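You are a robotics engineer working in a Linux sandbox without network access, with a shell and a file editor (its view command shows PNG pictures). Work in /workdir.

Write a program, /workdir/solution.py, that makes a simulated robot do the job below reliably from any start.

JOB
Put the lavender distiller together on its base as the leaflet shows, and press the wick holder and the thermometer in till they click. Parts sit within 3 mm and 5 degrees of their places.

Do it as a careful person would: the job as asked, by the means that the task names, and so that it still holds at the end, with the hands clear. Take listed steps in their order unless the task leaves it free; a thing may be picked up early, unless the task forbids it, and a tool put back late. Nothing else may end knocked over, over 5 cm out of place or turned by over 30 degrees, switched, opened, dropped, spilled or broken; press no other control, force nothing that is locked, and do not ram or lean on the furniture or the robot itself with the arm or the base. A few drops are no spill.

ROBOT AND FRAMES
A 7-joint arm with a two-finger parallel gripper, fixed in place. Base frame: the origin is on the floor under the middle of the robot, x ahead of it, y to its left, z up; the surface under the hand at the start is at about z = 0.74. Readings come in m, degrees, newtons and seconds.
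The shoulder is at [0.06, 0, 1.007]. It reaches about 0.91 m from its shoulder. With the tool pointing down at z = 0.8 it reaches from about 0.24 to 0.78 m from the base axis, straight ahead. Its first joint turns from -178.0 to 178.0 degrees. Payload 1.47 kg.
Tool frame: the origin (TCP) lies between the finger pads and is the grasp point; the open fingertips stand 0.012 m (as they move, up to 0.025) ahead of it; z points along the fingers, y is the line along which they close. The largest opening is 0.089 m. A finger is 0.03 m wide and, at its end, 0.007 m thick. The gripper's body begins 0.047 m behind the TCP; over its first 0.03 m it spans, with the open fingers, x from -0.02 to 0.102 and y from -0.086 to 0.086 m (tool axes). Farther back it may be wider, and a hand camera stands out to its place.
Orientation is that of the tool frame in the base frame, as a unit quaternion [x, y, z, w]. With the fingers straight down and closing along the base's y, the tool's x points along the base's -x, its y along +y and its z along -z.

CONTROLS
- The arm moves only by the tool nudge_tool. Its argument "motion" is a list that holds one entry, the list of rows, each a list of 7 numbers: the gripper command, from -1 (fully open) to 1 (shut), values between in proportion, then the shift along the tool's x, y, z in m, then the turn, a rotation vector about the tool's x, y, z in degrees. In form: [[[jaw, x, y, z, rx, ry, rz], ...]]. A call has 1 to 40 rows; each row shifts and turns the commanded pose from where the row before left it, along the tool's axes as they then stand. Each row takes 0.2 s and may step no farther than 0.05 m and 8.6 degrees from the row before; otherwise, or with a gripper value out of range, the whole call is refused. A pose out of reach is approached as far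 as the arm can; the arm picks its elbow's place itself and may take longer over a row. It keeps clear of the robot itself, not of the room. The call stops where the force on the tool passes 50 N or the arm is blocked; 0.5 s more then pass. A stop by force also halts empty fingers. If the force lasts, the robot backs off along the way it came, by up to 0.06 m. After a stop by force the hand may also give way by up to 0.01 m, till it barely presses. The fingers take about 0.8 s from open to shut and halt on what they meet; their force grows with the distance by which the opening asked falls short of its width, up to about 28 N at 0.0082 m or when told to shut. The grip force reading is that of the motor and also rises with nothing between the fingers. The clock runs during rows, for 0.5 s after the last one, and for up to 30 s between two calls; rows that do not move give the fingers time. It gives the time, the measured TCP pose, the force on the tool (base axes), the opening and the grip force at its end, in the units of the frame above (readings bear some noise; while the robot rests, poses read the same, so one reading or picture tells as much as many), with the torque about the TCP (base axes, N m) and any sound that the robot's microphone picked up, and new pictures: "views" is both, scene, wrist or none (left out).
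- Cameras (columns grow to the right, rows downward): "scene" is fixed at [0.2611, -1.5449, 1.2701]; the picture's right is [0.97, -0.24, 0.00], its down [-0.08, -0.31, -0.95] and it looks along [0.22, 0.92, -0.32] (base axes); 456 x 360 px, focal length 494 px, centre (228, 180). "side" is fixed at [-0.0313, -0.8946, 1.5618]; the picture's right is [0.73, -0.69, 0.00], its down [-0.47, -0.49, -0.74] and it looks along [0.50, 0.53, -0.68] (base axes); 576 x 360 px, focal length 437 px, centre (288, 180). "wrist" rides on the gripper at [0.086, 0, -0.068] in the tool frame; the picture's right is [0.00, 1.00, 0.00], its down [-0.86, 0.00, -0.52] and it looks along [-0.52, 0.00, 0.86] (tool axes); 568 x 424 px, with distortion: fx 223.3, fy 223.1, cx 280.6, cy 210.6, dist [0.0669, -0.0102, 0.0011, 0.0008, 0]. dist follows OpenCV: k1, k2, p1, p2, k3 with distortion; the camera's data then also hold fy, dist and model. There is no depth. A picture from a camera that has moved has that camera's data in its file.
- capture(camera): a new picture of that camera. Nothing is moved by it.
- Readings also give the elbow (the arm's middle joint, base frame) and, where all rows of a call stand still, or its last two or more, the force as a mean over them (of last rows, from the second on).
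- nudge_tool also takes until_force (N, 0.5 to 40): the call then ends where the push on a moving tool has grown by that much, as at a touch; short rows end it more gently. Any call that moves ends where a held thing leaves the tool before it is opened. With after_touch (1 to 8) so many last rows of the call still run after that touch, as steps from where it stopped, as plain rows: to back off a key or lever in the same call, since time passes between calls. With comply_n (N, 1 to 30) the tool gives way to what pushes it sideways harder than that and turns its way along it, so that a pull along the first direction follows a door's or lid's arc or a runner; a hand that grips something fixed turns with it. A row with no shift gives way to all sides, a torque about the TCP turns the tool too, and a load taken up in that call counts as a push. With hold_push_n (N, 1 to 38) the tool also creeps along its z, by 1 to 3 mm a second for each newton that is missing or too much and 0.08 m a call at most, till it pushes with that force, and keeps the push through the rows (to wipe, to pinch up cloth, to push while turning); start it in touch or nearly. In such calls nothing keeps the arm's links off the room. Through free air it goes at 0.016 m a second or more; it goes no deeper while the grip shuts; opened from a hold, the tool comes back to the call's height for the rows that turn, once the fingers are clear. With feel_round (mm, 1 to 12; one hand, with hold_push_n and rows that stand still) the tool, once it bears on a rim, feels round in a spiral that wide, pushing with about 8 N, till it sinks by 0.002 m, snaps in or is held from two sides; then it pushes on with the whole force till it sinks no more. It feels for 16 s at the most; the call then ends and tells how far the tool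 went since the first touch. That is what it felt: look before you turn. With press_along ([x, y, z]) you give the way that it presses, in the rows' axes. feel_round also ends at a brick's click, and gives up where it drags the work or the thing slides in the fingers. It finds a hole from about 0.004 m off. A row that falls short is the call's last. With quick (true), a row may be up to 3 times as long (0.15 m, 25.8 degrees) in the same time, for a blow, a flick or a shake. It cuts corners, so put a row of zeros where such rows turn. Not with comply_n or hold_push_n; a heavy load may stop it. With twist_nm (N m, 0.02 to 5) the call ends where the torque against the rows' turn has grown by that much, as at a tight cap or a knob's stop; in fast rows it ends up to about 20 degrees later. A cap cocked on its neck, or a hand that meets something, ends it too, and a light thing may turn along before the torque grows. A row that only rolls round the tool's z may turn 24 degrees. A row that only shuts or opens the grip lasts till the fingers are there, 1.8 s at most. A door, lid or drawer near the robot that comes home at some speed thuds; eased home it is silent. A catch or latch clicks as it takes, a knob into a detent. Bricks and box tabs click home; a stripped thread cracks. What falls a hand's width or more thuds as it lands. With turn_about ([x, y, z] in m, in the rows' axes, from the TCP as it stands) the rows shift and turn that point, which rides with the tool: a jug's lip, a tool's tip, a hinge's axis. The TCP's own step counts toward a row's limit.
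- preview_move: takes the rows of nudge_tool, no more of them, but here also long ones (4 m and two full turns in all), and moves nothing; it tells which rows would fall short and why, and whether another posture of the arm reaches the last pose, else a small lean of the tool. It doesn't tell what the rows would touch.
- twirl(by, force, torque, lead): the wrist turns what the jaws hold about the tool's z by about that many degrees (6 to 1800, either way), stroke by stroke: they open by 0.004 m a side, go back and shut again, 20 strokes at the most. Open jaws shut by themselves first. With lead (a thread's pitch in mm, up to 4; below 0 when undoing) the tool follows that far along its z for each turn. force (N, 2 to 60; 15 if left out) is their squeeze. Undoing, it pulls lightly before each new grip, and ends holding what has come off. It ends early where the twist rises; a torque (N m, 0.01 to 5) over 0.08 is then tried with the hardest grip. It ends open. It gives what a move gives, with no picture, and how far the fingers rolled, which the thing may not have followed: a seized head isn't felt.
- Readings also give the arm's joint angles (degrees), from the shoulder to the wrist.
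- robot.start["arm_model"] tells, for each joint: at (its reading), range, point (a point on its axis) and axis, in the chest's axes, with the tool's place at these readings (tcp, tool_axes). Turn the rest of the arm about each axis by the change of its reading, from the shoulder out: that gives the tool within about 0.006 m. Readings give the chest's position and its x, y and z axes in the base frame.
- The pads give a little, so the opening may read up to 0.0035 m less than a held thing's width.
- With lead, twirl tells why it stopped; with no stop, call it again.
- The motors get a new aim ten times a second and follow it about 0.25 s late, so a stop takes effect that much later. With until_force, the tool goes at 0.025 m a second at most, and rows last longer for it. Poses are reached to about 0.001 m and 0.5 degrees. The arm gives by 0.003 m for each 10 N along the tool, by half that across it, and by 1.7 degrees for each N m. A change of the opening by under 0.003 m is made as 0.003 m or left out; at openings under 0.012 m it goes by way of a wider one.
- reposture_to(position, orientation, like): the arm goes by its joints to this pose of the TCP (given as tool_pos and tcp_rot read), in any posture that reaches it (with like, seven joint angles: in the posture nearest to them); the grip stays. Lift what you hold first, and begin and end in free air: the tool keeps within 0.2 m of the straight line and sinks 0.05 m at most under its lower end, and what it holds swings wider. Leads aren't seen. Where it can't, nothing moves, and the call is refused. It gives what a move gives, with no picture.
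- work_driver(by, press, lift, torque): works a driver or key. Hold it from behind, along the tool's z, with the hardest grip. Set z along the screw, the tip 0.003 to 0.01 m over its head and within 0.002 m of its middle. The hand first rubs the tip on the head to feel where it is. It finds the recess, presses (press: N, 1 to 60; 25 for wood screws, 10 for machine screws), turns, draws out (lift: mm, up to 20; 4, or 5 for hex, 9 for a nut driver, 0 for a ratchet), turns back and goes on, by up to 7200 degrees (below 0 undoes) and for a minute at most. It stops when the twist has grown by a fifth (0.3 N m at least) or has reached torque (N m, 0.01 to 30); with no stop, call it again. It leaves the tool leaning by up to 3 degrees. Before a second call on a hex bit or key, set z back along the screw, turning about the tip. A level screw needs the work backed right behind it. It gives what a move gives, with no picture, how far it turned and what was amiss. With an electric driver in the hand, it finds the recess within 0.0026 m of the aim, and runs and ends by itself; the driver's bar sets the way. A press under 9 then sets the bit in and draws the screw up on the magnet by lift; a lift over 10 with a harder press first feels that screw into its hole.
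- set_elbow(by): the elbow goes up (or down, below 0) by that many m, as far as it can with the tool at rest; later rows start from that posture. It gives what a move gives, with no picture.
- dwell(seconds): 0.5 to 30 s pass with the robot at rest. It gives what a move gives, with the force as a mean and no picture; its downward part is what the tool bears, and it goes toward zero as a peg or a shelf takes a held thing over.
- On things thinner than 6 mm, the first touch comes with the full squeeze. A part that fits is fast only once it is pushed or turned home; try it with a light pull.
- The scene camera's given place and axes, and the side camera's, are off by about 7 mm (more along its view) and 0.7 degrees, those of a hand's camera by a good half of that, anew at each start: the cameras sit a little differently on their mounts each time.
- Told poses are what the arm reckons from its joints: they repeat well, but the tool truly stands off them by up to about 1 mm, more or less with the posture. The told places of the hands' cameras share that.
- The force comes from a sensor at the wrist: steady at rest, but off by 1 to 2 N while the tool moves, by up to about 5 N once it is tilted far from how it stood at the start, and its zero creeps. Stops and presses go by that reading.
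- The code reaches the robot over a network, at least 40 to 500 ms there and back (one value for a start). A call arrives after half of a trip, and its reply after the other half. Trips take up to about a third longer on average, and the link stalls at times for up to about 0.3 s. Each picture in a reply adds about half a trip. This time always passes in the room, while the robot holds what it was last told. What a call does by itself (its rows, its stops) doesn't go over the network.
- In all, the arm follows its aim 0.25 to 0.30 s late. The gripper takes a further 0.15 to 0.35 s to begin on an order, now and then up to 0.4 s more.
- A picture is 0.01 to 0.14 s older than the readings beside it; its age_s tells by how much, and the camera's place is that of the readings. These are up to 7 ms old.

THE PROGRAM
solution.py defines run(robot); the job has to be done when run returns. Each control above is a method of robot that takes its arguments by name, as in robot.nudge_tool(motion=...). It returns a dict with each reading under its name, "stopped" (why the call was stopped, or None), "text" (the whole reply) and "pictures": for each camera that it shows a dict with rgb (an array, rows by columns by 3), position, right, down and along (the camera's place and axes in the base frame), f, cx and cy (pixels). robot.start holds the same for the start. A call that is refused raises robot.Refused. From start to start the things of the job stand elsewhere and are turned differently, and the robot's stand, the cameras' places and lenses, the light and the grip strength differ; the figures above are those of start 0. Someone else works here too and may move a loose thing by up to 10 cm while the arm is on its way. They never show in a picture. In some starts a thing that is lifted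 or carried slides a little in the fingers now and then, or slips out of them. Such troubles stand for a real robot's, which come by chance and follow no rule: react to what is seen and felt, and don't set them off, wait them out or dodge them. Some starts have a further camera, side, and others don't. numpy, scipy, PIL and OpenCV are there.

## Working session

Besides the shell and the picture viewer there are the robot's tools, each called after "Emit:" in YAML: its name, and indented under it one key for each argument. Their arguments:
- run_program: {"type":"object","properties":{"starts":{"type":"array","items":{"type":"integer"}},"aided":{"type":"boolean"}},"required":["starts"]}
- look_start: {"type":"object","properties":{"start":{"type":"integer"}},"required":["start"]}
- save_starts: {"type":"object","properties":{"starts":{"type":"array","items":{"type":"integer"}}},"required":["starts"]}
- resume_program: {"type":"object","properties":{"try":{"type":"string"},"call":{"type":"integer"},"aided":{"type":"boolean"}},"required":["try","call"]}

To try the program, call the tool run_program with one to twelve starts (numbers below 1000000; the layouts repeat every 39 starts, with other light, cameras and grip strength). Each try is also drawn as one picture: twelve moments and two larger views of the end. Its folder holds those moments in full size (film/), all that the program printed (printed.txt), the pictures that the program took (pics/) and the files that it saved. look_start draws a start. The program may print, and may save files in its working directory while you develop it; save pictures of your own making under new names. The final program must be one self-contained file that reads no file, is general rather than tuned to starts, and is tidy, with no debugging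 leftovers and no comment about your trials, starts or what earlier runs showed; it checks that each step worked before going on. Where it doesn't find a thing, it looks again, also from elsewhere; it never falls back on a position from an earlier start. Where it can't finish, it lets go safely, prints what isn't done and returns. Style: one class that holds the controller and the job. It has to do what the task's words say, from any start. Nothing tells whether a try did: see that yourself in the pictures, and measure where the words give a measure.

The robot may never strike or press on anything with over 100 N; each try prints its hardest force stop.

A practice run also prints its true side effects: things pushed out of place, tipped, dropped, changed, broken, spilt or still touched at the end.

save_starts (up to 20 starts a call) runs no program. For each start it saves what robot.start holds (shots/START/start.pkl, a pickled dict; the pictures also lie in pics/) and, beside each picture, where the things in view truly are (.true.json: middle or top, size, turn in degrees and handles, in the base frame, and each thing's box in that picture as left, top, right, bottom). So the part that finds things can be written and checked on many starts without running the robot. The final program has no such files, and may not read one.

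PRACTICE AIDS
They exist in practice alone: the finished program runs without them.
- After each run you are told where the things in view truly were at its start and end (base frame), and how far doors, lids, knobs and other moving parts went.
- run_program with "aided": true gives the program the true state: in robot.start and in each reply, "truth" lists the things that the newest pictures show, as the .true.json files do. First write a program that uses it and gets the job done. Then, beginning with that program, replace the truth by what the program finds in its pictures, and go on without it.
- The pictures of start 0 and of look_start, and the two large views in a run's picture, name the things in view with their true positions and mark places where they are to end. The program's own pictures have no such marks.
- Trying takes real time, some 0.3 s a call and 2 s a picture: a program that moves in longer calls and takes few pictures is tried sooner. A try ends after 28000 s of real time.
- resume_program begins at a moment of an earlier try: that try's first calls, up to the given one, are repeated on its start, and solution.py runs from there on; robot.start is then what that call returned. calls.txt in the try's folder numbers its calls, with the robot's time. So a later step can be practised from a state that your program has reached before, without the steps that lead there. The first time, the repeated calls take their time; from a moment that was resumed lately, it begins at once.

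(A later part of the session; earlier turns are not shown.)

View /workdir/runs/029_start178/film.png

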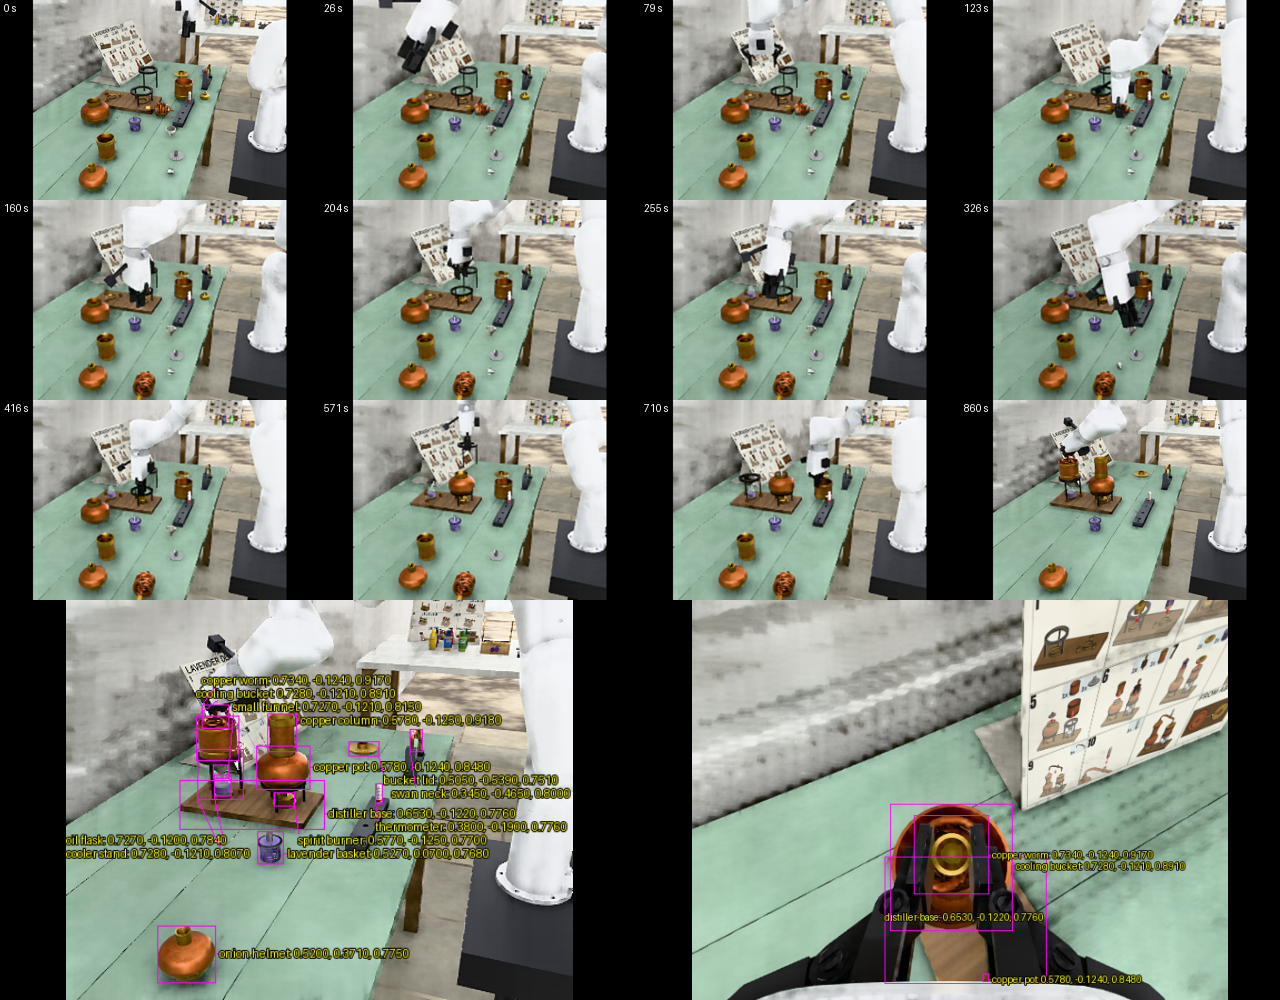

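View /workdir/runs/029_start188/film.png

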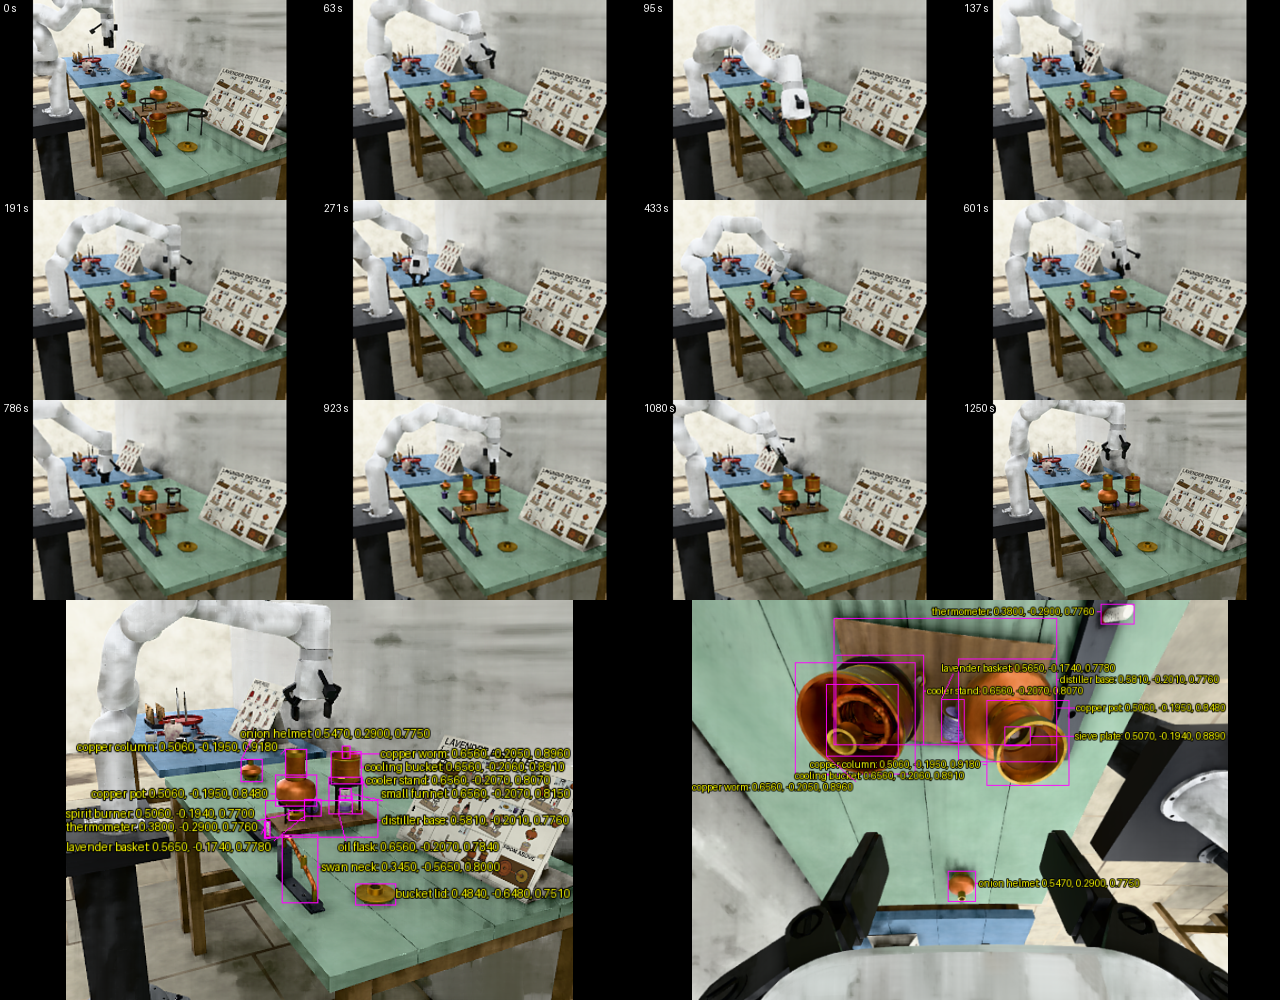

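```bash
cd /workdir/runs; grep -n -i "wick\|align\|##" 029_start188/notes.txt | cut -c1-200 | head -70; ls 029_start178/pics | tail -8; cat ../dev/t_ov3.py | head -40
```

```text
1:21 align base [ 1.9  3.1 -7.7]
2:21 align base [-0.   3.5 -8.7]
3:21 align base [-1.3  2.8 -9.1]
4:21 align base [-1.3  2.8 -9.3]
5:36 align base [-6.3  3.3 -8.9]
6:36 align base [-6.4  2.6 -9.2]
7:36 align base [-6.4  2.6 -9.3]
26:64 found wick holder 1089 e 1.0 q 0.41 at [279.7 -19.6] tilt 0 vs truth [-1.2 -0.6  2.5] tilt 89
47:108 identify wick holder 0.59 tilt 91 off 136; 0.59 tilt 90 off 168; 0.58 tilt 89 off 14;
48:108 refine wick holder moved [0.2 0.1 0.3] [-0.1 -0.5  1.3] q 0.31 e 2.4 vs truth [-9.4 -1.5  0.4]
49:108 plan wick holder False cost 4.2 lean 23 [ 14. -37.   0. 161. -19.  73. 141.]
50:112 refine wick holder moved [1.8 0.5 0.1] [-0.1 -0.5  5. ] q 0.57 e 1.9 vs truth [-7.7 -2.   0.4]
51:114 identify wick holder 0.66 tilt 93 off 143; 0.53 tilt 90 off 60; 0.51 tilt 90 off 66;
52:114 refine wick holder moved [ 0.1 -0.5  0.2] [-0.  -1.1 -0.5] q 0.49 e 1.4 vs truth [-7.1 -2.9  0.3]
53:114 refine wick holder moved [ 0.2 -0.5  0. ] [-0.  -0.3  0. ] q 0.45 e 1.2 vs truth [-7.  -3.3  0.3]
54:116 width wick holder 19.5 of 24.1
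55:## the fingers missed the wick holder
56:125 identify wick holder 0.55 tilt 90 off 120; 0.53 tilt 90 off 84; 0.52 tilt 90 off 128;
57:125 refine wick holder moved [ 0.1 -0.2  0.2] [-0.   0.5  0.7] q 0.29 e 2.3 vs truth [-8.8 -9.7  0.2]
58:125 plan wick holder False cost 4.8 lean 24 [ 11. -33.   0. 157. -16.  75. -34.]
59:128 refine wick holder moved [-0.2 -1.3  0. ] [-0.   0.   0.2] q 0.15 e 2.1 vs truth [ -9.  -11.    0.2]
60:130 identify wick holder 0.49 tilt 90 off 164; 0.49 tilt 90 off 124; 0.44 tilt 90 off 48;
61:130 refine wick holder moved [ 0.1  0.2 -0.1] [-0.2 -0.3 -0.3] q 0.24 e 2.2 vs truth [-12.7  -5.   -0.1]
62:130 refine wick holder moved [ 0.1  0.4 -0.2] [-0.5 -0.5 -1. ] q 0.29 e 2.0 vs truth [-12.7  -4.8  -0.1]
63:## the wick holder stands otherwise than it seemed
64:130 plan wick holder False cost 4.2 lean 21 [ 10. -38.   0. 160. -14.  74. -33.]
65:134 refine wick holder moved [ 0.3 -0.3  0. ] [0.1 0.2 1.5] q 0.20 e 2.3 vs truth [-12.2  -4.8  -0.1]
66:136 identify wick holder 0.53 tilt 91 off 153; 0.48 tilt 88 off 28; 0.46 tilt 62 off 70;
67:136 refine wick holder moved [-0.3 -0.4  0.1] [0.4 0.7 0.2] q 0.25 e 2.3 vs truth [-17.1   2.2  -0.3]
68:136 refine wick holder moved [ 0.3 -0.  -0.1] [-0.1 -0.3 -0.5] q 0.24 e 2.1 vs truth [-16.8   2.1  -0.4]
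69:## the wick holder stands otherwise than it seemed
70:136 plan wick holder False cost 4.2 lean 13 [ -5. -40.   0. 160.   0.  73.  -2.]
71:140 refine wick holder moved [ 0.2 -0.4  0.1] [ 0.1  0.2 -1.2] q 0.22 e 0.4 vs truth [-16.7   1.5  -0.4]
72:## the wick holder is not where it was
73:146 found wick holder 133 e 0.8 q 0.50 at [269.4 -14.9] tilt 138 vs truth [0.8 3.7 1.3] tilt 89
74:152 identify wick holder 0.66 tilt 139 off 106; 0.59 tilt 89 off 155; 0.58 tilt 90 off 29;
75:152 refine wick holder moved [0.1 0.  0.1] [-0.1  0.9 -0.1] q 0.47 e 1.6 vs truth [0.4 2.7 1.4]
76:152 plan wick holder False cost 5.2 lean 32 [ 13. -20.   0. 148. -15.  81. -29.]
77:156 refine wick holder moved [ 0.9 -1.2 -0.1] [ 0.1 -0.7 12.9] q 0.41 e 1.0 vs truth [1.  3.1 1.3]
78:158 identify wick holder 0.51 tilt 139 off 93; 0.50 tilt 89 off 48; 0.49 tilt 89 off 171;
79:158 refine wick holder moved [ 0.4 -0.3  0.1] [ 0.3 -0.6  2.8] q 0.42 e 0.5 vs truth [1.9 3.1 1.9]
80:158 refine wick holder moved [ 0.2 -0.6 -0. ] [ 0.3 -0.5  1.4] q 0.43 e 0.0 vs truth [2.1 2.7 2. ]
81:## the wick holder stands otherwise than it seemed
82:158 plan wick holder False cost 4.1 lean 18 [  6. -31.   0. 156.  -9.  72. -23.]
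83:162 refine wick holder moved [ 0.4  0.5 -0.1] [ 0.1 -0.2  2.5] q 0.44 e 1.0 vs truth [2.3 3.5 2. ]
84:164 identify wick holder 0.49 tilt 137 off 88; 0.48 tilt 135 off 122; 0.47 tilt 136 off 123;
85:164 refine wick holder moved [ 0.1 -0.3 -0.1] [ 0.1 -0.2  0.4] q 0.38 e 0.6 vs truth [2.8 2.9 1.9]
86:164 refine wick holder moved [-0.1 -0.1 -0. ] [ 0.1 -0.1 -0.5] q 0.37 e 0.3 vs truth [2.7 2.8 1.9]
87:166 width wick holder 18.1 of 18.0
88:168 load wick holder moved [-0.1 -0.  -0.2] q 0.28 alt [-0.2 -0.  -0.7] [ 0.  -0.1 -0. ] q 0.27  vs truth [ 3.1 -0.4 -2.7] tilt 137.3/90.0
89:170 load wick holder moved [-0. -0. -0.] q 0.22 alt [1.2 0.1 1.2] [-0.  -4.5 -0. ] q 0.26  vs truth [ 2.6 -0.5 -3.3] tilt 138.2/91.0
90:172 sink wick holder [1.1 0.2 0.8] [0.6, -0.1, 0.6] [0.05, 0.12, -0.02]
91:177 identify wick holder 0.48 tilt 88 off 91; 0.46 tilt 61 off 65; 0.46 tilt 89 off 174;
92:177 refine wick holder moved [ 0.   0.6 -0.2] [0.9 0.  0.2] q 0.38 e 0.9 vs truth [-0.3 -1.4 -0.1]
93:177 plan wick holder False cost 2.3 lean 63 [ 52.  25.   0. 110. -34. 101. 154.]
94:182 refine wick holder moved [2.1 1.5 0. ] [-0.3 -0.   6.7] q 0.37 e 1.8 vs truth [ 0.5 -0.  -0.1]
95:184 identify wick holder 0.76 tilt 89 off 87; 0.64 tilt 139 off 87; 0.61 tilt 63 off 88;
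96:184 refine wick holder moved [-0.1 -0.1 -0. ] [ 0.3  0.  -0.4] q 0.52 e 2.0 vs truth [ 0.6 -0.8 -0.1]
97:184 refine wick holder moved [-0.2 -0.3 -0.1] [ 0.1  0.  -0.7] q 0.62 e 2.1 vs truth [ 0.6 -1.1 -0.1]
98:186 width wick holder 17.6 of 18.0
99:188 load wick holder moved [-0.2 -0.1  0.1] q 0.52 alt [-1.7 -0.1  1. ] [-0.  -0.2  0.1] q 0.55  vs truth [0.9 0.5 1.1] tilt 89.0/87.0
100:193 load wick holder moved [-0.2 -0.1 -0.1] q 0.37 alt [-0.5 -0.1 -0.8] [ 0.  -0.1  0. ] q 0.43  vs truth [-0.1  0.1 -1.9] tilt 0.1/2.0
101:195 sink wick holder [ 0.4 -0.   1.3] [0.0, 0.1, 0.4] [-0.03, 0.03, 0.04]
102:200 identify wick holder 0.68 tilt 0 off 0; 0.48 tilt 137 off 137; 0.44 tilt 136 off 136;
103:200 refine wick holder moved [-0.1  0.   0. ] [0.  0.1 0. ] q 0.62 e 0.2 vs truth [0.8 0.9 0.1]
104:200 plan wick holder True cost 1.6 lean 0 [ 21.  10.   0. 116.   0.  54.   6.]
105:203 refine wick holder moved [-0.1 -0.8  0. ] [-0.  0.  0.] q 0.62 e 1.6 vs truth [0.7 0.1 0.1]
106:205 identify wick holder 0.71 tilt 0 off 0; 0.52 tilt 137 off 137; 0.49 tilt 89 off 89;
107:205 refine wick holder moved [-0. -0. -0.] [-0.  0.  0.] q 0.56 e 1.1 vs truth [ 0.6 -0.4  0. ]
108:205 refine wick holder moved [ 0.  -0.2 -0. ] [-0.  0.  0.] q 0.52 e 0.9 vs truth [ 0.7 -0.6  0. ]
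383_wrist.json
383_wrist.png
387_wrist.json
387_wrist.png
391_wrist.json
391_wrist.png
407_wrist.json
407_wrist.png
exec(open('t_log.py').read().split("if __name__")[0])
# usage: name RUN n1,n2 ; overlays the believed pose from notes.pkl
name,run,ns=sys.argv[1:4]; ims=[]
D,log=opened(run); notes,eye,ground=pickle.load(open(f'../runs/{run}/notes.pkl','rb')); D.eye=eye
for n in map(int,ns.split(',')):
    v=view_at(D,log,n); m=[x for x in notes if x[0]<=n and x[2]==name][-1]
    T=v.tool@m[3][1] if m[1]=='load' else m[4][name]; D.at={}
    p,_=D.visible_outline(name,T,v); px=project(D.lens,apply(inv(v.told@D.eye)@T,p))
    c=project(D.lens,apply(inv(v.told@D.eye)@T,middle(name))).astype(int); R=int(os.environ.get('R',80)); x0,y0=np.clip(c-R,0,D.lens.size-2*R)
    im=cv2.resize(v.picture['rgb'][y0:y0+2*R,x0:x0+2*R,::-1],(300,300),interpolation=cv2.INTER_CUBIC); im2=im.copy()
    for u in (px-[x0,y0]+.5)*150/R: cv2.circle(im2,tuple(u.astype(int)),1,(0,0,255),-1)
    cv2.putText(im,f'{run[4:]}:{n}',(4,14),0,.5,(0,0,255)); ims.append(np.vstack([im,im2]))
cv2.imwrite('/tmp/o.png',np.hstack(ims))
```

```bash
cd /workdir/dev; sed -n 1,442p p1_geo.py | sed -n 150,442p
```

```text
    'stand': [lathe('iron 35.8,92 47.6,92 47.6,101.9 35.8,101.9 35.8,92'), *legs(42.8, 0, 0, 93)],
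    'sieve': [lathe('steel 0,0 23.8,0 23.8,2.3 5.2,2.3 5.2,21 0,21')],
    'bucket': [lathe('copper 0,0 34.5,0 34.5,5 41.6,5 41.6,77.6 39,77.6 39,5.5 5,5.5 5,0'),
               lathe('brass 41.6,15 42.4,17 41.6,19', sharp=0),
               lathe('brass 41.6,68.5 42.4,70.5 41.6,72.5', sharp=0)],
    'column': [lathe('brass 15,0 23.3,0 23.3,8.5 27.6,8.5 27.6,12.3 copper 25.5,12.3 25.5,56 28,56 28,59.8 '
                     'brass 28,71.9 25.1,71.9 25.1,59 copper 20.3,59 20.3,12 15,12')],
    'worm': [lathe('copper 0,0 3.5,0 3.5,18 brass 13.2,18 13.2,21.2 0,21.2'),
             lathe('copper 4.4,74 4.4,98 brass 10.3,98 10.3,115 7.9,115 7.9,101 0,101'),
             tube('copper', 3.2, *[polar(23.9, 134 + 36 * (z - 50), z) for z in np.arange(30, 73, 0.25)])],
    'basket': [lathe('violet 0,0 18.3,0 18.3,36.5 steel 23.6,36.5 23.6,38.4 18.9,38.4 violet 5.2,38.4 '
                     'steel 5.2,55.9 0,55.9')],
    'lid': [lathe('brass 11.2,0 37.3,0 37.3,5.5 42.9,5.5 42.9,8.8 16,8.8 16,21.7 11.2,21.7 11.2,0')],
    'helmet': [lathe('brass 0,0 23.2,0 23.2,8.7 27.5,8.7 27.5,12.6 copper 26.2,12.6 34.4,21.2 38.2,27 34.9,40.5 '
                     '25.5,46.8 10.4,53 brass 10.4,69.7 8,69.7 8,56 0,56')],
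    'swan neck': [tube('copper', 4.8, (-75, 0, 84), (-74.5, 0, 90), (-70, 0, 97.5), (-63, 0, 101), (-34, 0, 101),
                       (-28, 0, 98), (67, 0, 51.5), (73, 0, 46.5), (75, 0, 40), (75, 0, 35)),
                  lathe('brass 0,60 4.8,60 4.8,84', (-75, 0, 0)), lathe('brass 0,0 4.8,0 4.8,35', (75, 0, 0)),
                  lathe('brass 0,65.5 6.9,65.5 6.9,90 4.4,90 4.4,79 0,79', (25.5, 0, 0))],
    'thermometer': [lathe('steel 0,0 3.6,0 3.6,10 copper 6.2,10 6.2,16.3 white 6.2,51.5 0,51.5')],
}


def hit(solid, origin, rays):
    """For rays from one origin, in the solid's frame: the parameter of the first hit and its material."""
    with np.errstate(all='ignore'):
        if solid.kind == 'block':
            a, b = (solid.points[:, None] - origin) / rays
            enter, leave = np.minimum(a, b).max(1), np.maximum(a, b).min(1)
            t = np.where((enter <= leave) & (enter > 0), enter, np.inf)[:, None]
        elif solid.kind == 'tube':
            balls, length = solid.points - origin, norm(rays, axis=1)[:, None]
            along = rays @ balls.T / length
            t = (along - np.sqrt(solid.radius ** 2 - (balls ** 2).sum(1) + along ** 2)) / length
            t = np.where(t > 0, t, np.inf).min(1, keepdims=True)
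        else:
            (r, z), (dr, dz) = solid.points[:-1].T, np.diff(solid.points, axis=0).T
            dz = np.where(np.abs(dz) < 2e-5, 2e-5, dz)
            r0, r1 = r + dr / dz * (origin[2] - z), dr / dz * rays[:, 2:]
            a = (rays[:, :2] ** 2).sum(1)[:, None] - r1 ** 2
            b = (rays[:, :2] @ origin[:2])[:, None] - r0 * r1
            root = np.sqrt(b * b - a * (origin[:2] @ origin[:2] - r0 ** 2))
            t = np.full(a.shape, np.inf)
            for s in ((-b - root) / a, (-b + root) / a):
                share = (origin[2] + s * rays[:, 2:] - z) / dz
                t = np.where((share >= 0) & (share <= 1) & (s > 0) & (s < t), s, t)
    return t.min(1), solid.stuff[t.argmin(1)]


def cast(solids, T, origin, rays):
    """First hits of rays on a thing that stands at T, and their materials. Glass counts as far behind all else."""
    first, stuff = np.full(len(rays), np.inf), np.zeros(len(rays), int)
    for solid in solids:
        back = inv(T @ solid.frame)
        t, material = hit(solid, apply(back, origin), rays @ back[:3, :3].T)
        t += 100 * (material == MATERIALS.index('glass'))
        first, stuff = np.minimum(t, first), np.where(t < first, material, stuff)
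    return first, stuff


def outline(solid, eye, step):
    """Points, tangents and normals of the creases and contours that a solid shows to the eye."""
    points, pieces = solid.points, []
    if solid.kind == 'tube':
        along = unit(np.gradient(points, axis=0))
        side = unit(np.cross(along, points - eye))
        pieces = [(points + s * solid.radius * side, along, s * side) for s in (-1, 1)]
    elif solid.kind == 'block':
        for k, axis in enumerate(np.eye(3)):
            for signs in ((-1, -1), (-1, 1), (1, -1), (1, 1)):
                out = np.roll((0, *signs), k)
                start = np.where(out > 0, points[1], points[0])
                line = spaced(start, start + axis * (points[1] - points[0]), 2 * step)
                pieces.append((line, axis + 0 * line, unit(out) + 0 * line))
    else:
        faces = unit(np.diff(points, axis=0)[:, ::-1] * [1, -1])
        distance, bearing = max(norm(eye[:2]), 1e-9), np.arctan2(eye[1], eye[0])
        for k, (r, z) in enumerate(points):
            a, b = max(k - 1, 0), min(k, len(faces) - 1)
            phi = np.linspace(0, 2 * np.pi, int(2 * np.pi * r / step), endpoint=False)
            front = [faces[j, 0] * (distance * np.cos(phi - bearing) - r) + faces[j, 1] * (eye[2] - z) > 0
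                     for j in (a, b)]
            crease = a == b or faces[a] @ faces[b] < 0.8 or solid.stuff[a] != solid.stuff[b]
            phi = phi[(front[0] | front[1]) if crease else (front[0] ^ front[1])]
            radial, out = np.column_stack([np.cos(phi), np.sin(phi), 0 * phi]), unit(faces[a] + faces[b])
            pieces.append((radial * r + UP * z, np.cross(UP, radial), radial * out[0] + UP * out[1]))
        for a, b, (nr, nz) in zip(points, points[1:], faces):
            cosine = (a[0] - nz / nr * (eye[2] - a[1])) / distance if nr > 1e-3 else 1
            if abs(cosine) < 1:
                for sign in (-1, 1):
                    plane = np.array([polar(1, np.degrees(bearing + sign * np.arccos(cosine))), UP])
                    line = spaced(a, b, step) @ plane
                    pieces.append((line, unit(b - a) @ plane + 0 * line, [nr, nz] @ plane + 0 * line))
    return [np.vstack(column) for column in zip(*pieces)]


def skin(solid, step):
    """Points on a solid's surface, in its thing's frame, and their materials."""
    points, pieces = solid.points, []
    if solid.kind == 'tube':
        along = unit(np.gradient(points, axis=0))
        side = unit(np.cross(along, [0.05, 1, 0]))
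        ring = [points + solid.radius * (np.cos(a) * side + np.sin(a) * np.cross(along, side))
                for a in np.arange(8) * np.pi / 4]
        pieces = [(np.stack(ring, 1)[::max(1, int(step / solid.radius))].reshape(-1, 3), solid.stuff[0])]
    elif solid.kind == 'block':
        ticks = [np.linspace(a, b, 2 + int((b - a) / step)) for a, b in points.T]
        grid = np.stack(np.meshgrid(*ticks), -1).reshape(-1, 3)
        pieces = [(grid[((grid == points[0]) | (grid == points[1])).any(1)], solid.stuff[0])]
    else:
        for a, b, stuff in zip(points, points[1:], solid.stuff):
            for r, z in np.linspace(a, b, 2 + int(norm(b - a) / step)):
                phi = np.linspace(0, 2 * np.pi, 1 + int(2 * np.pi * r / step), endpoint=False)
                pieces.append((np.column_stack([r * np.cos(phi), r * np.sin(phi), z + 0 * phi]), stuff))
    return (apply(solid.frame, np.vstack([p for p, _ in pieces])),
            np.concatenate([np.full(len(p), stuff) for p, stuff in pieces]))


@lru_cache(None)
def cloud(name, step=0.003):
    return np.vstack([skin(solid, step)[0] for solid in SHAPES[name]])


@lru_cache(None)
def samples(name):
    """Some points spread at random over the lower part of a thing, and their materials."""
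    points, stuff = [np.concatenate(column) for column in zip(*[skin(solid, 0.003) for solid in SHAPES[name]])]
    chosen = np.random.default_rng(0).permutation(np.flatnonzero(points[:, 2] < HEADROOM))[:150]
    return points[chosen], stuff[chosen]


@lru_cache(None)
def middle(name):
    return (cloud(name).min(0) + cloud(name).max(0)) / 2


@lru_cache(None)
def extent(name):
    return norm(cloud(name) - middle(name), axis=1).max()


def grounded(name, T):
    """The pose T, shifted so that the thing has its middle over the origin and its lowest point at no height."""
    return shifted(T, [*-apply(T, middle(name))[:2], -apply(T, cloud(name))[:, 2].min()])


@lru_cache(None)
def rests(name):
    """The ways in which a part can lie on a flat top, upright first."""
    points = cloud(name)
    section = np.column_stack([norm(points[:, :2], axis=1), points[:, 2]])
    section = np.vstack([section, section * [-1, 1]])
    hull, weight, tilts = ConvexHull(section), np.array([0, points[:, 2].mean()]), {0}
    for (i, j), (nr, nz, _) in zip(hull.simplices, hull.equations):
        edge, tilt = section[j] - section[i], abs(round(np.degrees(np.arctan2(nr, -nz))))
        if tilt > 20 and (nr > 0 or tilt == 180) and -0.1 < (weight - section[i]) @ edge / (edge @ edge) < 1.1:
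            tilts.add(tilt)
    ways = {'stand': [np.eye(4), turn('y', 77) @ turn('z', -30), turn('y', 180)],
            'swan neck': [np.eye(4), turn('x', 88), turn('x', -88)]}.get(name, [turn('y', a) for a in sorted(tilts)])
    return [grounded(name, T) for T in ways]


# ---------------------------------------------------------------- the hand (tool frame)

def tip(width):
    """How far the fingertips stand ahead of the TCP at an opening."""
    return np.sqrt(0.055 ** 2 - (width / 2 - 0.009) ** 2) - 0.030


def finger_boxes(inner, outer):
    """Boxes (low and high corner) that the fingers sweep between two openings."""
    front, back, y0, y1 = max(tip(inner), tip(outer)), min(tip(inner), tip(outer)), inner / 2, outer / 2
    right = np.array([[[-0.015, y0, back - 0.018], [0.015, y1 + 0.007, front]],
                      [[-0.015, y0, back - 0.040], [0.015, y1 + 0.012, front - 0.017]],
                      [[-0.016, y0 + 0.002, back - 0.074], [0.016, y1 + 0.036, front - 0.045]]])
    return np.concatenate([right, np.sort(right * [1, -1, 1], axis=1)])


def body_boxes(width):
    side = width / 2 + 0.042
    return np.array([[[-0.021, -side, -0.100], [0.021, side, -0.047]],
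                     [[-0.042, -0.052, -0.290], [0.042, 0.052, -0.077]],
                     [[-0.061, -0.022, -0.137], [-0.035, 0.022, -0.095]],
                     [[0.020, -0.025, -0.125], [0.104, 0.025, -0.047]]])


@lru_cache(None)
def hand_points(inner, outer):
    """Points on the hand while its fingers move between two openings."""
    boxes = [(box, 0.006) for box in finger_boxes(inner, outer)] + [(box, 0.012) for box in body_boxes(outer)]
    return np.vstack([skin(block('iron', *box / MM), spacing)[0] for box, spacing in boxes])


def corners(boxes):
    pick = np.array(np.meshgrid(*[(0, 1)] * 3)).reshape(3, -1).T
    return np.where(pick, boxes[:, None, 1], boxes[:, None, 0])


def box_gap(boxes, points):
    """Least signed distance between any of the boxes and any of the points near them."""
    points = points[((points > boxes[:, 0].min(0) - 0.003) & (points < boxes[:, 1].max(0) + 0.003)).all(1)]
    out = np.abs(points[:, None] - boxes.mean(1)) - (boxes[:, 1] - boxes[:, 0]) / 2
    return (norm(np.maximum(out, 0), axis=2) + np.minimum(out.max(2), 0)).min(initial=0.003)


# ---------------------------------------------------------------- pictures

def project(lens, points):
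    """Pixels of points in the camera's frame; far outside the picture for points that it cannot show."""
    depth = np.maximum(points[..., 2], 1e-4)
    x, y = np.clip(points[..., 0] / depth, -1.7, 1.7), np.clip(points[..., 1] / depth, -1.4, 1.4)
    k1, k2, p1, p2, k3 = lens.dist
    r = x * x + y * y
    gain = 1 + r * (k1 + r * (k2 + r * k3))
    return np.stack([lens.f[0] * (x * gain + 2 * p1 * x * y + p2 * (r + 2 * x * x)) + lens.centre[0],
                     lens.f[1] * (y * gain + p1 * (r + 2 * y * y) + 2 * p2 * x * y) + lens.centre[1]], -1)


def make_lens(picture):
    f, centre = (picture['f'], picture.get('fy', picture['f'])), (picture['cx'], picture['cy'])
    dist = [float(k) for k in picture.get('dist', np.zeros(5))]
    rows, columns = picture['rgb'].shape[:2]
    pixels = np.stack(np.meshgrid(np.arange(columns), np.arange(rows)), -1).astype(float)
    matrix = np.array([[f[0], 0, centre[0]], [0, f[1], centre[1]], [0, 0, 1]])
    flat = cv2.undistortPoints(pixels.reshape(-1, 1, 2), matrix, np.array(dist)).reshape(rows, columns, 2)
    return SimpleNamespace(f=f, centre=centre, dist=dist, size=np.array([columns, rows]),
                           rays=np.dstack([flat, np.ones((rows, columns))]))


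def camera_pose(picture):
    axes = np.column_stack([picture['right'], picture['down'], picture['along']])
    return pose(picture['position'], Rotation.from_matrix(axes).as_matrix())


def cover(lens, point_sets, margin):
    """Mask of the pixels that convex bodies cover, each given by points in the camera's frame."""
    mask = np.zeros(lens.size[::-1], np.uint8)
    for points in point_sets:
        if (points[:, 2] > 0.01).any():
            pixels = project(lens, points[points[:, 2] > 0.01])
            cv2.fillConvexPoly(mask, cv2.convexHull(np.round(pixels).astype(np.int32)), 1)
    return grown(mask, margin)


def pixel_index(lens, pixels):
    """Rows and columns for looking pixels up; those outside the picture fall on its border."""
    cells = np.clip(pixels + 0.5, 0, lens.size - 1).astype(int)
    return cells[..., 1], cells[..., 0]


def tints(rgb):
    """Per pixel: log red over green, log blue over green, and log brightness."""
    logs = np.log(cv2.GaussianBlur(rgb.astype(np.float32), (0, 0), 0.6) + 12)
    return np.dstack([logs[..., 0] - logs[..., 1], logs[..., 2] - logs[..., 1], logs.mean(2)])


def greenish(tint):
    red, blue, light = np.moveaxis(tint, 2, 0)
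    return (red < -0.04) & (blue < 0.08) & (red + blue < -0.19) & (light > 4.0)


def beliefs(tint):
    """Per pixel and material: the log of how likely the pixel shows it, kept off zero."""
    tint = tint.reshape(-1, 3)
    density = np.array([np.mean([np.exp(-0.5 * (((tint - shade[:3]) / shade[3:]) ** 2).sum(1)) / shade[3:].prod()
                                 for shade in np.float32(shades)], 0) for shades in SHADES.values()]).T
    return np.log(density / (density.sum(1, keepdims=True) + 0.5) + 0.03)


def clearance(mask):
    """The distance of each pixel from the nearest one of the mask."""
    return cv2.distanceTransform(np.uint8(~mask), cv2.DIST_L2, 5)


def grown(mask, margin):
    return cv2.dilate(mask.astype(np.uint8), np.ones((2 * margin + 1,) * 2, np.uint8)) > 0


def find_edges(image, pixels, normals, reach):
    """Offset along each normal to the likeliest edge within reach pixels, and a weight for its strength."""
    steps = np.arange(-reach - 1, reach + 1.01, 0.5)
    profile = 0
    for side in (-1, 0, 1):
        at = ((pixels + side * normals[:, ::-1] * [1, -1])[:, None] + steps[:, None] * normals[:, None]).astype('f4')
        profile = profile + cv2.remap(image, at[..., 0], at[..., 1], cv2.INTER_CUBIC,
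                                      borderMode=cv2.BORDER_REPLICATE) / 3
    slope, steps = norm(profile[:, 2:] - profile[:, :-2], axis=2), steps[2:-2]
    before, at, after = slope[:, :-2], slope[:, 1:-1], slope[:, 2:]
    merit = ((at >= before) & (at > after)) * np.minimum(at, 3) * np.exp(-0.5 * (steps / (0.6 * reach)) ** 2)
    best = np.arange(len(merit)), merit.argmax(1)
    bend = np.minimum(before[best] - 2 * at[best] + after[best], -1e-6)
    offset = steps[best[1]] + np.clip(0.25 * (before[best] - after[best]) / bend, -0.5, 0.5)
    return offset, (merit[best] > 0) * np.clip((at[best] - 0.3) / 1.2, 0, 1)
```

```bash
cd /workdir/dev; export OMP_NUM_THREADS=1; cat t_log.py; R=40 python3 t_ov3.py "wick holder" 029_start188 112,114,130,136,158,164
```

```text
exec(open('t_sets.py').read())
np.set_printoptions(precision=1,suppress=True,linewidth=200)
def logs(run):
    st,log=pickle.load(open(f'../runs/{run}/log.pkl','rb')); return st,[l for l in log if not isinstance(l[2],str)]
def view_at(D,log,n):
    for l in log[:n]:
        D.state.update({k:v for k,v in l[2].items() if k!='pictures'})
    D.robot.pic=log[n-1][2]['pictures']['wrist']; v=D.look(); v.truth=true_poses(log[n-1][2].get('truth') or []); return v
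def opened(run):
    st,log=logs(run); r=Fake(); r.start=st; D=Distiller(r); D.note=lambda *a:None
    import re
    m=re.search(r'eye \[(.*?)\] \[(.*?)\]',open(f'../runs/{run}/printed.txt').read())
    D.eye=pose(np.array(m[1].split(),float)*MM,Rotation.from_rotvec(np.array(m[2].split(),float),degrees=True).as_matrix())
    if any('camera' in l[1] for l in log):
        P=[];R=[];s={}
        for l in log:
            s.update({k:v for k,v in l[2].items() if k!='pictures'})
            if l[0]=='capture': P.append(np.array(l[2]['pictures']['wrist']['position'])-s['tool_pos']); R.append(Rotation.from_quat(s['tcp_rot']).as_matrix())
        A=np.concatenate([R,np.tile(np.eye(3),(len(R),1,1))],2).reshape(-1,6); D.mount[:3,3]=np.linalg.lstsq(A,np.ravel(P),rcond=None)[0][:3]
    for n in [n for n in range(1,40) if log[n-1][0]=='capture'][:10]: view_at(D,log,n)
    return D,log
if __name__=='__main__' and 't_log' in sys.argv[0]:
    ims=[]; cache={}
    for a in sys.argv[1:]:
        run,ns=a.split(':'); log=logs(run)[1]
        for n in map(int,ns.split(',')):
            im=log[n-1][2]['pictures']['wrist']['rgb'][110:370,150:410,::-1]; im=cv2.resize(im,(400,400),interpolation=cv2.INTER_CUBIC); cv2.putText(im,f'{run[4:]}:{n}',(4,14),0,.5,(0,0,255)); ims.append(im)
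    ims+=[ims[0]*0]*(-len(ims)%4)
    cv2.imwrite('/tmp/o.png',np.vstack([np.hstack(ims[i:i+4]) for i in range(0,len(ims),4)]))
```

View /tmp/o.png

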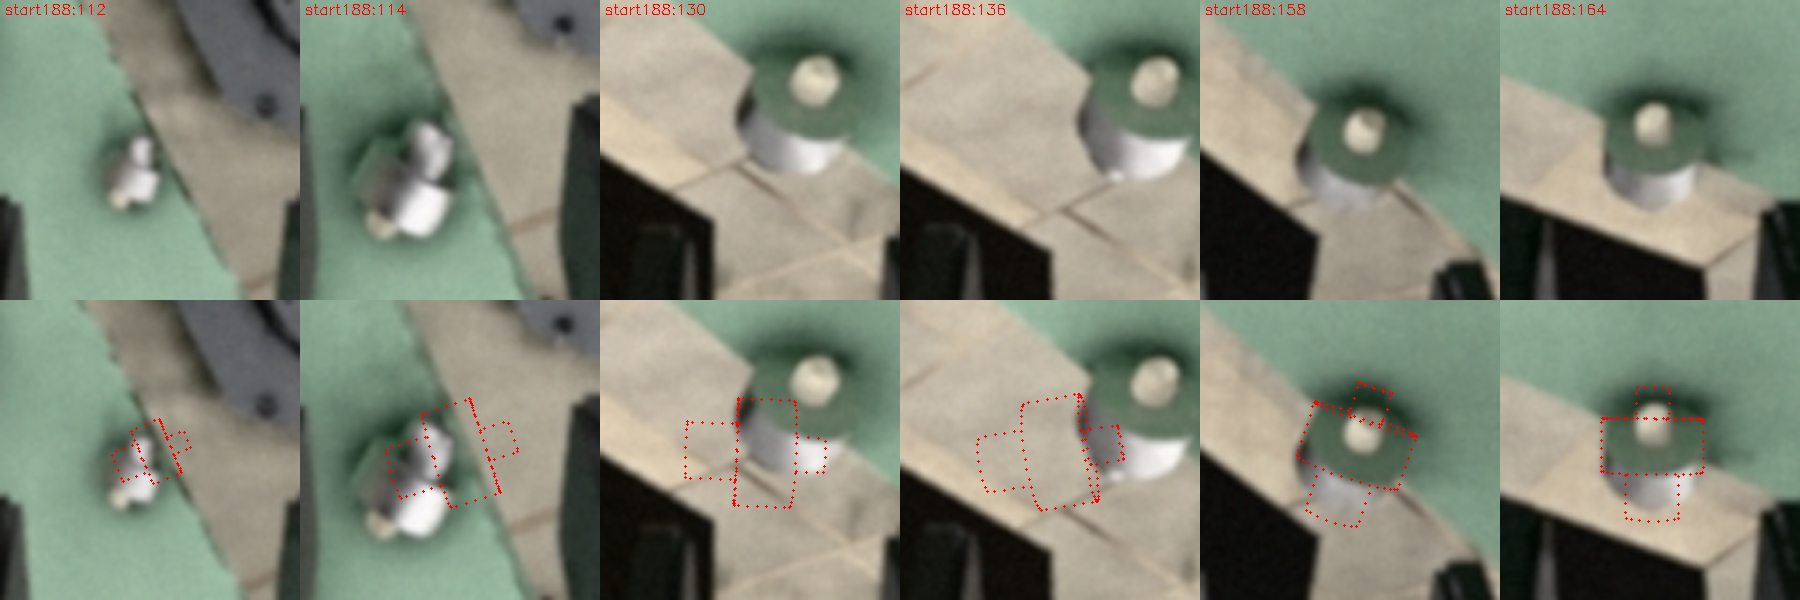

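```bash
cd /workdir/dev; sed -n 1,150p p1_geo.py; cat t_sets.py | head -50
```

```text
"""Assembles the lavender distiller on its base, in the order of the leaflet."""

from contextlib import suppress
from functools import lru_cache, partial
from itertools import product
from types import SimpleNamespace

import cv2
import numpy as np
from numpy.linalg import inv, norm
from scipy.spatial import ConvexHull, cKDTree
from scipy.spatial.transform import Rotation

MM = 0.001
TABLE = 0.74
OPEN = 0.089
HEADROOM = 0.118
MAST = np.array([-0.103, 0.169])
UP = np.array([0.0, 0.0, 1.0])
DOWN = np.diag([-1.0, 1.0, -1.0, 1.0])


# ---------------------------------------------------------------- poses

def unit(v):
    return v / np.maximum(norm(v, axis=-1, keepdims=True), 1e-12)


def pose(position=(0, 0, 0), axes=np.eye(3)):
    T = np.eye(4)
    T[:3, :3], T[:3, 3] = axes, position
    return T


def turn(axis, degrees):
    return pose(axes=Rotation.from_euler(axis, degrees, degrees=True).as_matrix())


def shifted(T, shift):
    T = np.array(T)
    T[..., :3, 3] += shift
    return T


def raised(T, height):
    return shifted(T, np.multiply.outer(height, UP))


def apply(T, points):
    return points @ T[:3, :3].T + T[:3, 3]


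def swung(T, pivot, shift, rotvec):
    """T turned about the point pivot, then shifted."""
    R = Rotation.from_rotvec(rotvec).as_matrix()
    return pose(pivot + shift - R @ pivot, R) @ T


def angle(a, b):
    return np.degrees(np.arctan2(norm(np.cross(a, b)), a @ b))


def heading(v):
    return np.degrees(np.arctan2(v[..., 1], v[..., 0]))


def polar(radius, degrees, z=0.0):
    return np.array([radius * np.cos(np.radians(degrees)), radius * np.sin(np.radians(degrees)), z])


def spaced(a, b, step):
    """Midpoints of equal pieces of at most about step between a and b."""
    n = max(1, round(norm(np.subtract(b, a)) / step))
    return np.add(a, np.multiply.outer((np.arange(n) + 0.5) / n, np.subtract(b, a)))


# ---------------------------------------------------------------- solids (given in mm)

# The shades that each material shows: three tints, relative to the table's, and the spread of each.
SHADES = {
    'table': [(0, 0, 0, .025, .02, .12), (-.03, -.02, -.45, .04, .03, .3)],
    'wood': [(.41, -.19, -.43, .03, .05, .15), (.43, -.36, -.77, .05, .14, .25)],
    'slate': [(.13, .18, -.56, .03, .03, .2), (.06, .15, -1.03, .1, .08, .4)],
    'copper': [(.48, -.25, -.39, .15, .12, .3), (.68, -1.05, -1.25, .2, .22, .25), (.68, -.6, -.6, .12, .18, .3),
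               (1.15, -.55, -1.5, .2, .3, .35)],
    'brass': [(.27, -.33, -.3, .09, .13, .33), (.5, -1.15, -1.12, .16, .28, .25), (.4, -.69, -.35, .06, .18, .3)],
    'iron': [(-.05, -.08, -1.4, .17, .11, .35), (.19, .08, -1, .08, .06, .25)],
    'steel': [(.14, .05, -.33, .05, .035, .3), (.16, .13, .02, .04, .05, .18), (.04, .02, -.35, .04, .03, .3)],
    'white': [(.19, .09, .11, .04, .03, .25)],
    'violet': [(.26, .45, -.35, .06, .12, .3), (.12, .17, -.15, .05, .06, .2)],
    'glass': [(.08, .08, -.05, .03, .04, .15)],
}
MATERIALS = list(SHADES)


def lathe(profile, at=(0, 0, 0), sharp=np.inf):
    """A turned solid. The profile runs from below over the outside to the top: 'material r,z r,z ...'.

    Its edges show in pictures up to the distance sharp.
    """
    points, stuff, current = [], [], None
    for word in profile.split():
        if word in MATERIALS:
            current = MATERIALS.index(word)
        else:
            points.append([float(x) * MM for x in word.split(',')])
            stuff.append(current)
    return SimpleNamespace(kind='lathe', points=np.array(points), stuff=np.array(stuff[1:]),
                           frame=pose(np.multiply(at, MM)), sharp=sharp * MM)


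def block(material, low, high, lean=0):
    return SimpleNamespace(kind='block', points=np.array([low, high]) * MM,
                           stuff=np.array([MATERIALS.index(material)]), frame=turn('y', lean), sharp=np.inf)


def tube(material, radius, *path):
    """A round bar along a path, kept as a chain of balls."""
    path = np.array(path) * MM
    chain = np.vstack([spaced(a, b, 0.7 * radius * MM) for a, b in zip(path, path[1:])])
    return SimpleNamespace(kind='tube', points=chain, radius=radius * MM,
                           stuff=np.array([MATERIALS.index(material)]), frame=np.eye(4), sharp=np.inf)


def thirds(radius, x=0):
    return [polar(radius, a) + [x, 0, 0] for a in (90, 210, 330)]


def legs(radius, x, low, high):
    return [tube('iron', 3, p + UP * (low + 2), p + UP * high) for p in thirds(radius, x)]


SHAPES = {
    'leaflet': [block('white', (0, -211, 0), (3, 211, 305), lean=30), block('white', (3, -211, 0), (165, 211, 2))],
    'base': [block('wood', (-144.5, -74.5, 0), (144.5, 74.5, 15.5)),
             lathe('iron 39.6,64.7 49.7,64.7 49.7,71.7 39.6,71.7 39.6,64.7', (-75, 0, 0)),
             lathe('brass 26.8,15.8 26.8,20.4 23.8,20.4 23.8,15.8', (-75, 0, 0)),
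             lathe('brass 23,15.8 23,20.8 19.6,20.8 19.6,15.8', (75, 0, 0)),
             *[lathe('brass 8.4,15.8 8.4,27.8 5.1,27.8 5.1,15.8', p) for p in thirds(43, 75)],
             *legs(44.7, -75, 16, 65)],
    'rack': [block('slate', (-107.2, -19.8, 0), (107.2, 19.8, 20))],
    'cradle': [block('slate', (-92.8, -15.6, 0), (92.8, 15.6, 6)), block('slate', (-88, -13, 6), (-62, 13, 78)),
               block('slate', (62, -13, 6), (88, 13, 18))],
    'burner': [lathe('brass 0,0 21.6,0 21.6,16 9,20.3 9,28.9 5.8,28.9 5.8,18.5 0,18.5')],
    'flask': [lathe('violet 18,8.5 18,25.4'), lathe('glass 0,0 17.7,0 17.7,30 9,42 9,56 0,56', sharp=170)],
    'wick holder': [lathe('steel 0,0 4.7,0 4.7,8.3 9,8.3 9,17.6 2.9,17.6 2.9,23 0,23')],
    'funnel': [lathe('steel 0,0 4.1,0 4.1,11 8,11 17,24 17,31.2 15.3,31.2 15.3,26 7,14 0,14')],
    'pot': [lathe('copper 0,0 36,0 36,4 48.9,11 56.5,23 55.2,39.5 53,51 41.4,61.6 27.6,69 27.6,73 '
                  'brass 27.6,85 25,85 25,73 copper 19.5,73 19.5,66 0,5')],
    'stand': [lathe('iron 35.8,92 47.6,92 47.6,101.9 35.8,101.9 35.8,92'), *legs(42.8, 0, 0, 93)],
import sys,pickle,time,glob
for f in ('p1_geo.py','p2_job.py','p3_arm.py'): src=open(f).read(); exec(src) if f!='p3_arm.py' else None
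import os
parts=['p3_arm.py','p4_see.py']+(['p5_find.py'] if os.path.exists('p5_find.py') else [])+['p6_do.py']
exec(''.join(open(f).read() for f in parts)); exec(open('t_truth.py').read())
from lay import truth
SETS={1:'009',4:'009',8:'009',12:'010',16:'010',19:'010',22:'010',38:'010'}
WORM={1:43,22:5,35:10}
class Fake:
    Refused=Exception
    def nudge_tool(s,**kw): return dict(pictures={'wrist':s.pic},stopped=None)
def load(s):
    d=pickle.load(open(f'../shots/{s}/start.pkl','rb')); r=Fake(); r.start=d; D=Distiller(r); D.note=lambda *a:None
    S=pickle.load(open(f'../runs/{SETS[s]}_start{s}/shots.pkl','rb')); views=[]; th=dict(truth(s))
    for x in S:
        r.pic=x['pic']; D.state['tool_pos']=x['p']; D.state['tcp_rot']=Rotation.from_matrix(x['R']).as_quat(); v=D.look(); v.rgb=x['pic']['rgb']; views.append(v)
        th.update({t['name']:t for t in x['truth']})
    at=with_fixtures(true_poses(th.values()))
    if s in WORM:
        T=turn('z',WORM[s])@turn('y',90); T[:3,3]=np.array(th['copper worm']['centre'])-T[:3,:3]@[0,0,.0575]; at['worm']=T
    if s==38:
        T=turn('z',45)@turn('y',63); T[:3,3]=np.array(th['small funnel']['centre'])-T[:3,:3]@[0,0,.0156]; at['funnel']=T
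    return D,views,at
```

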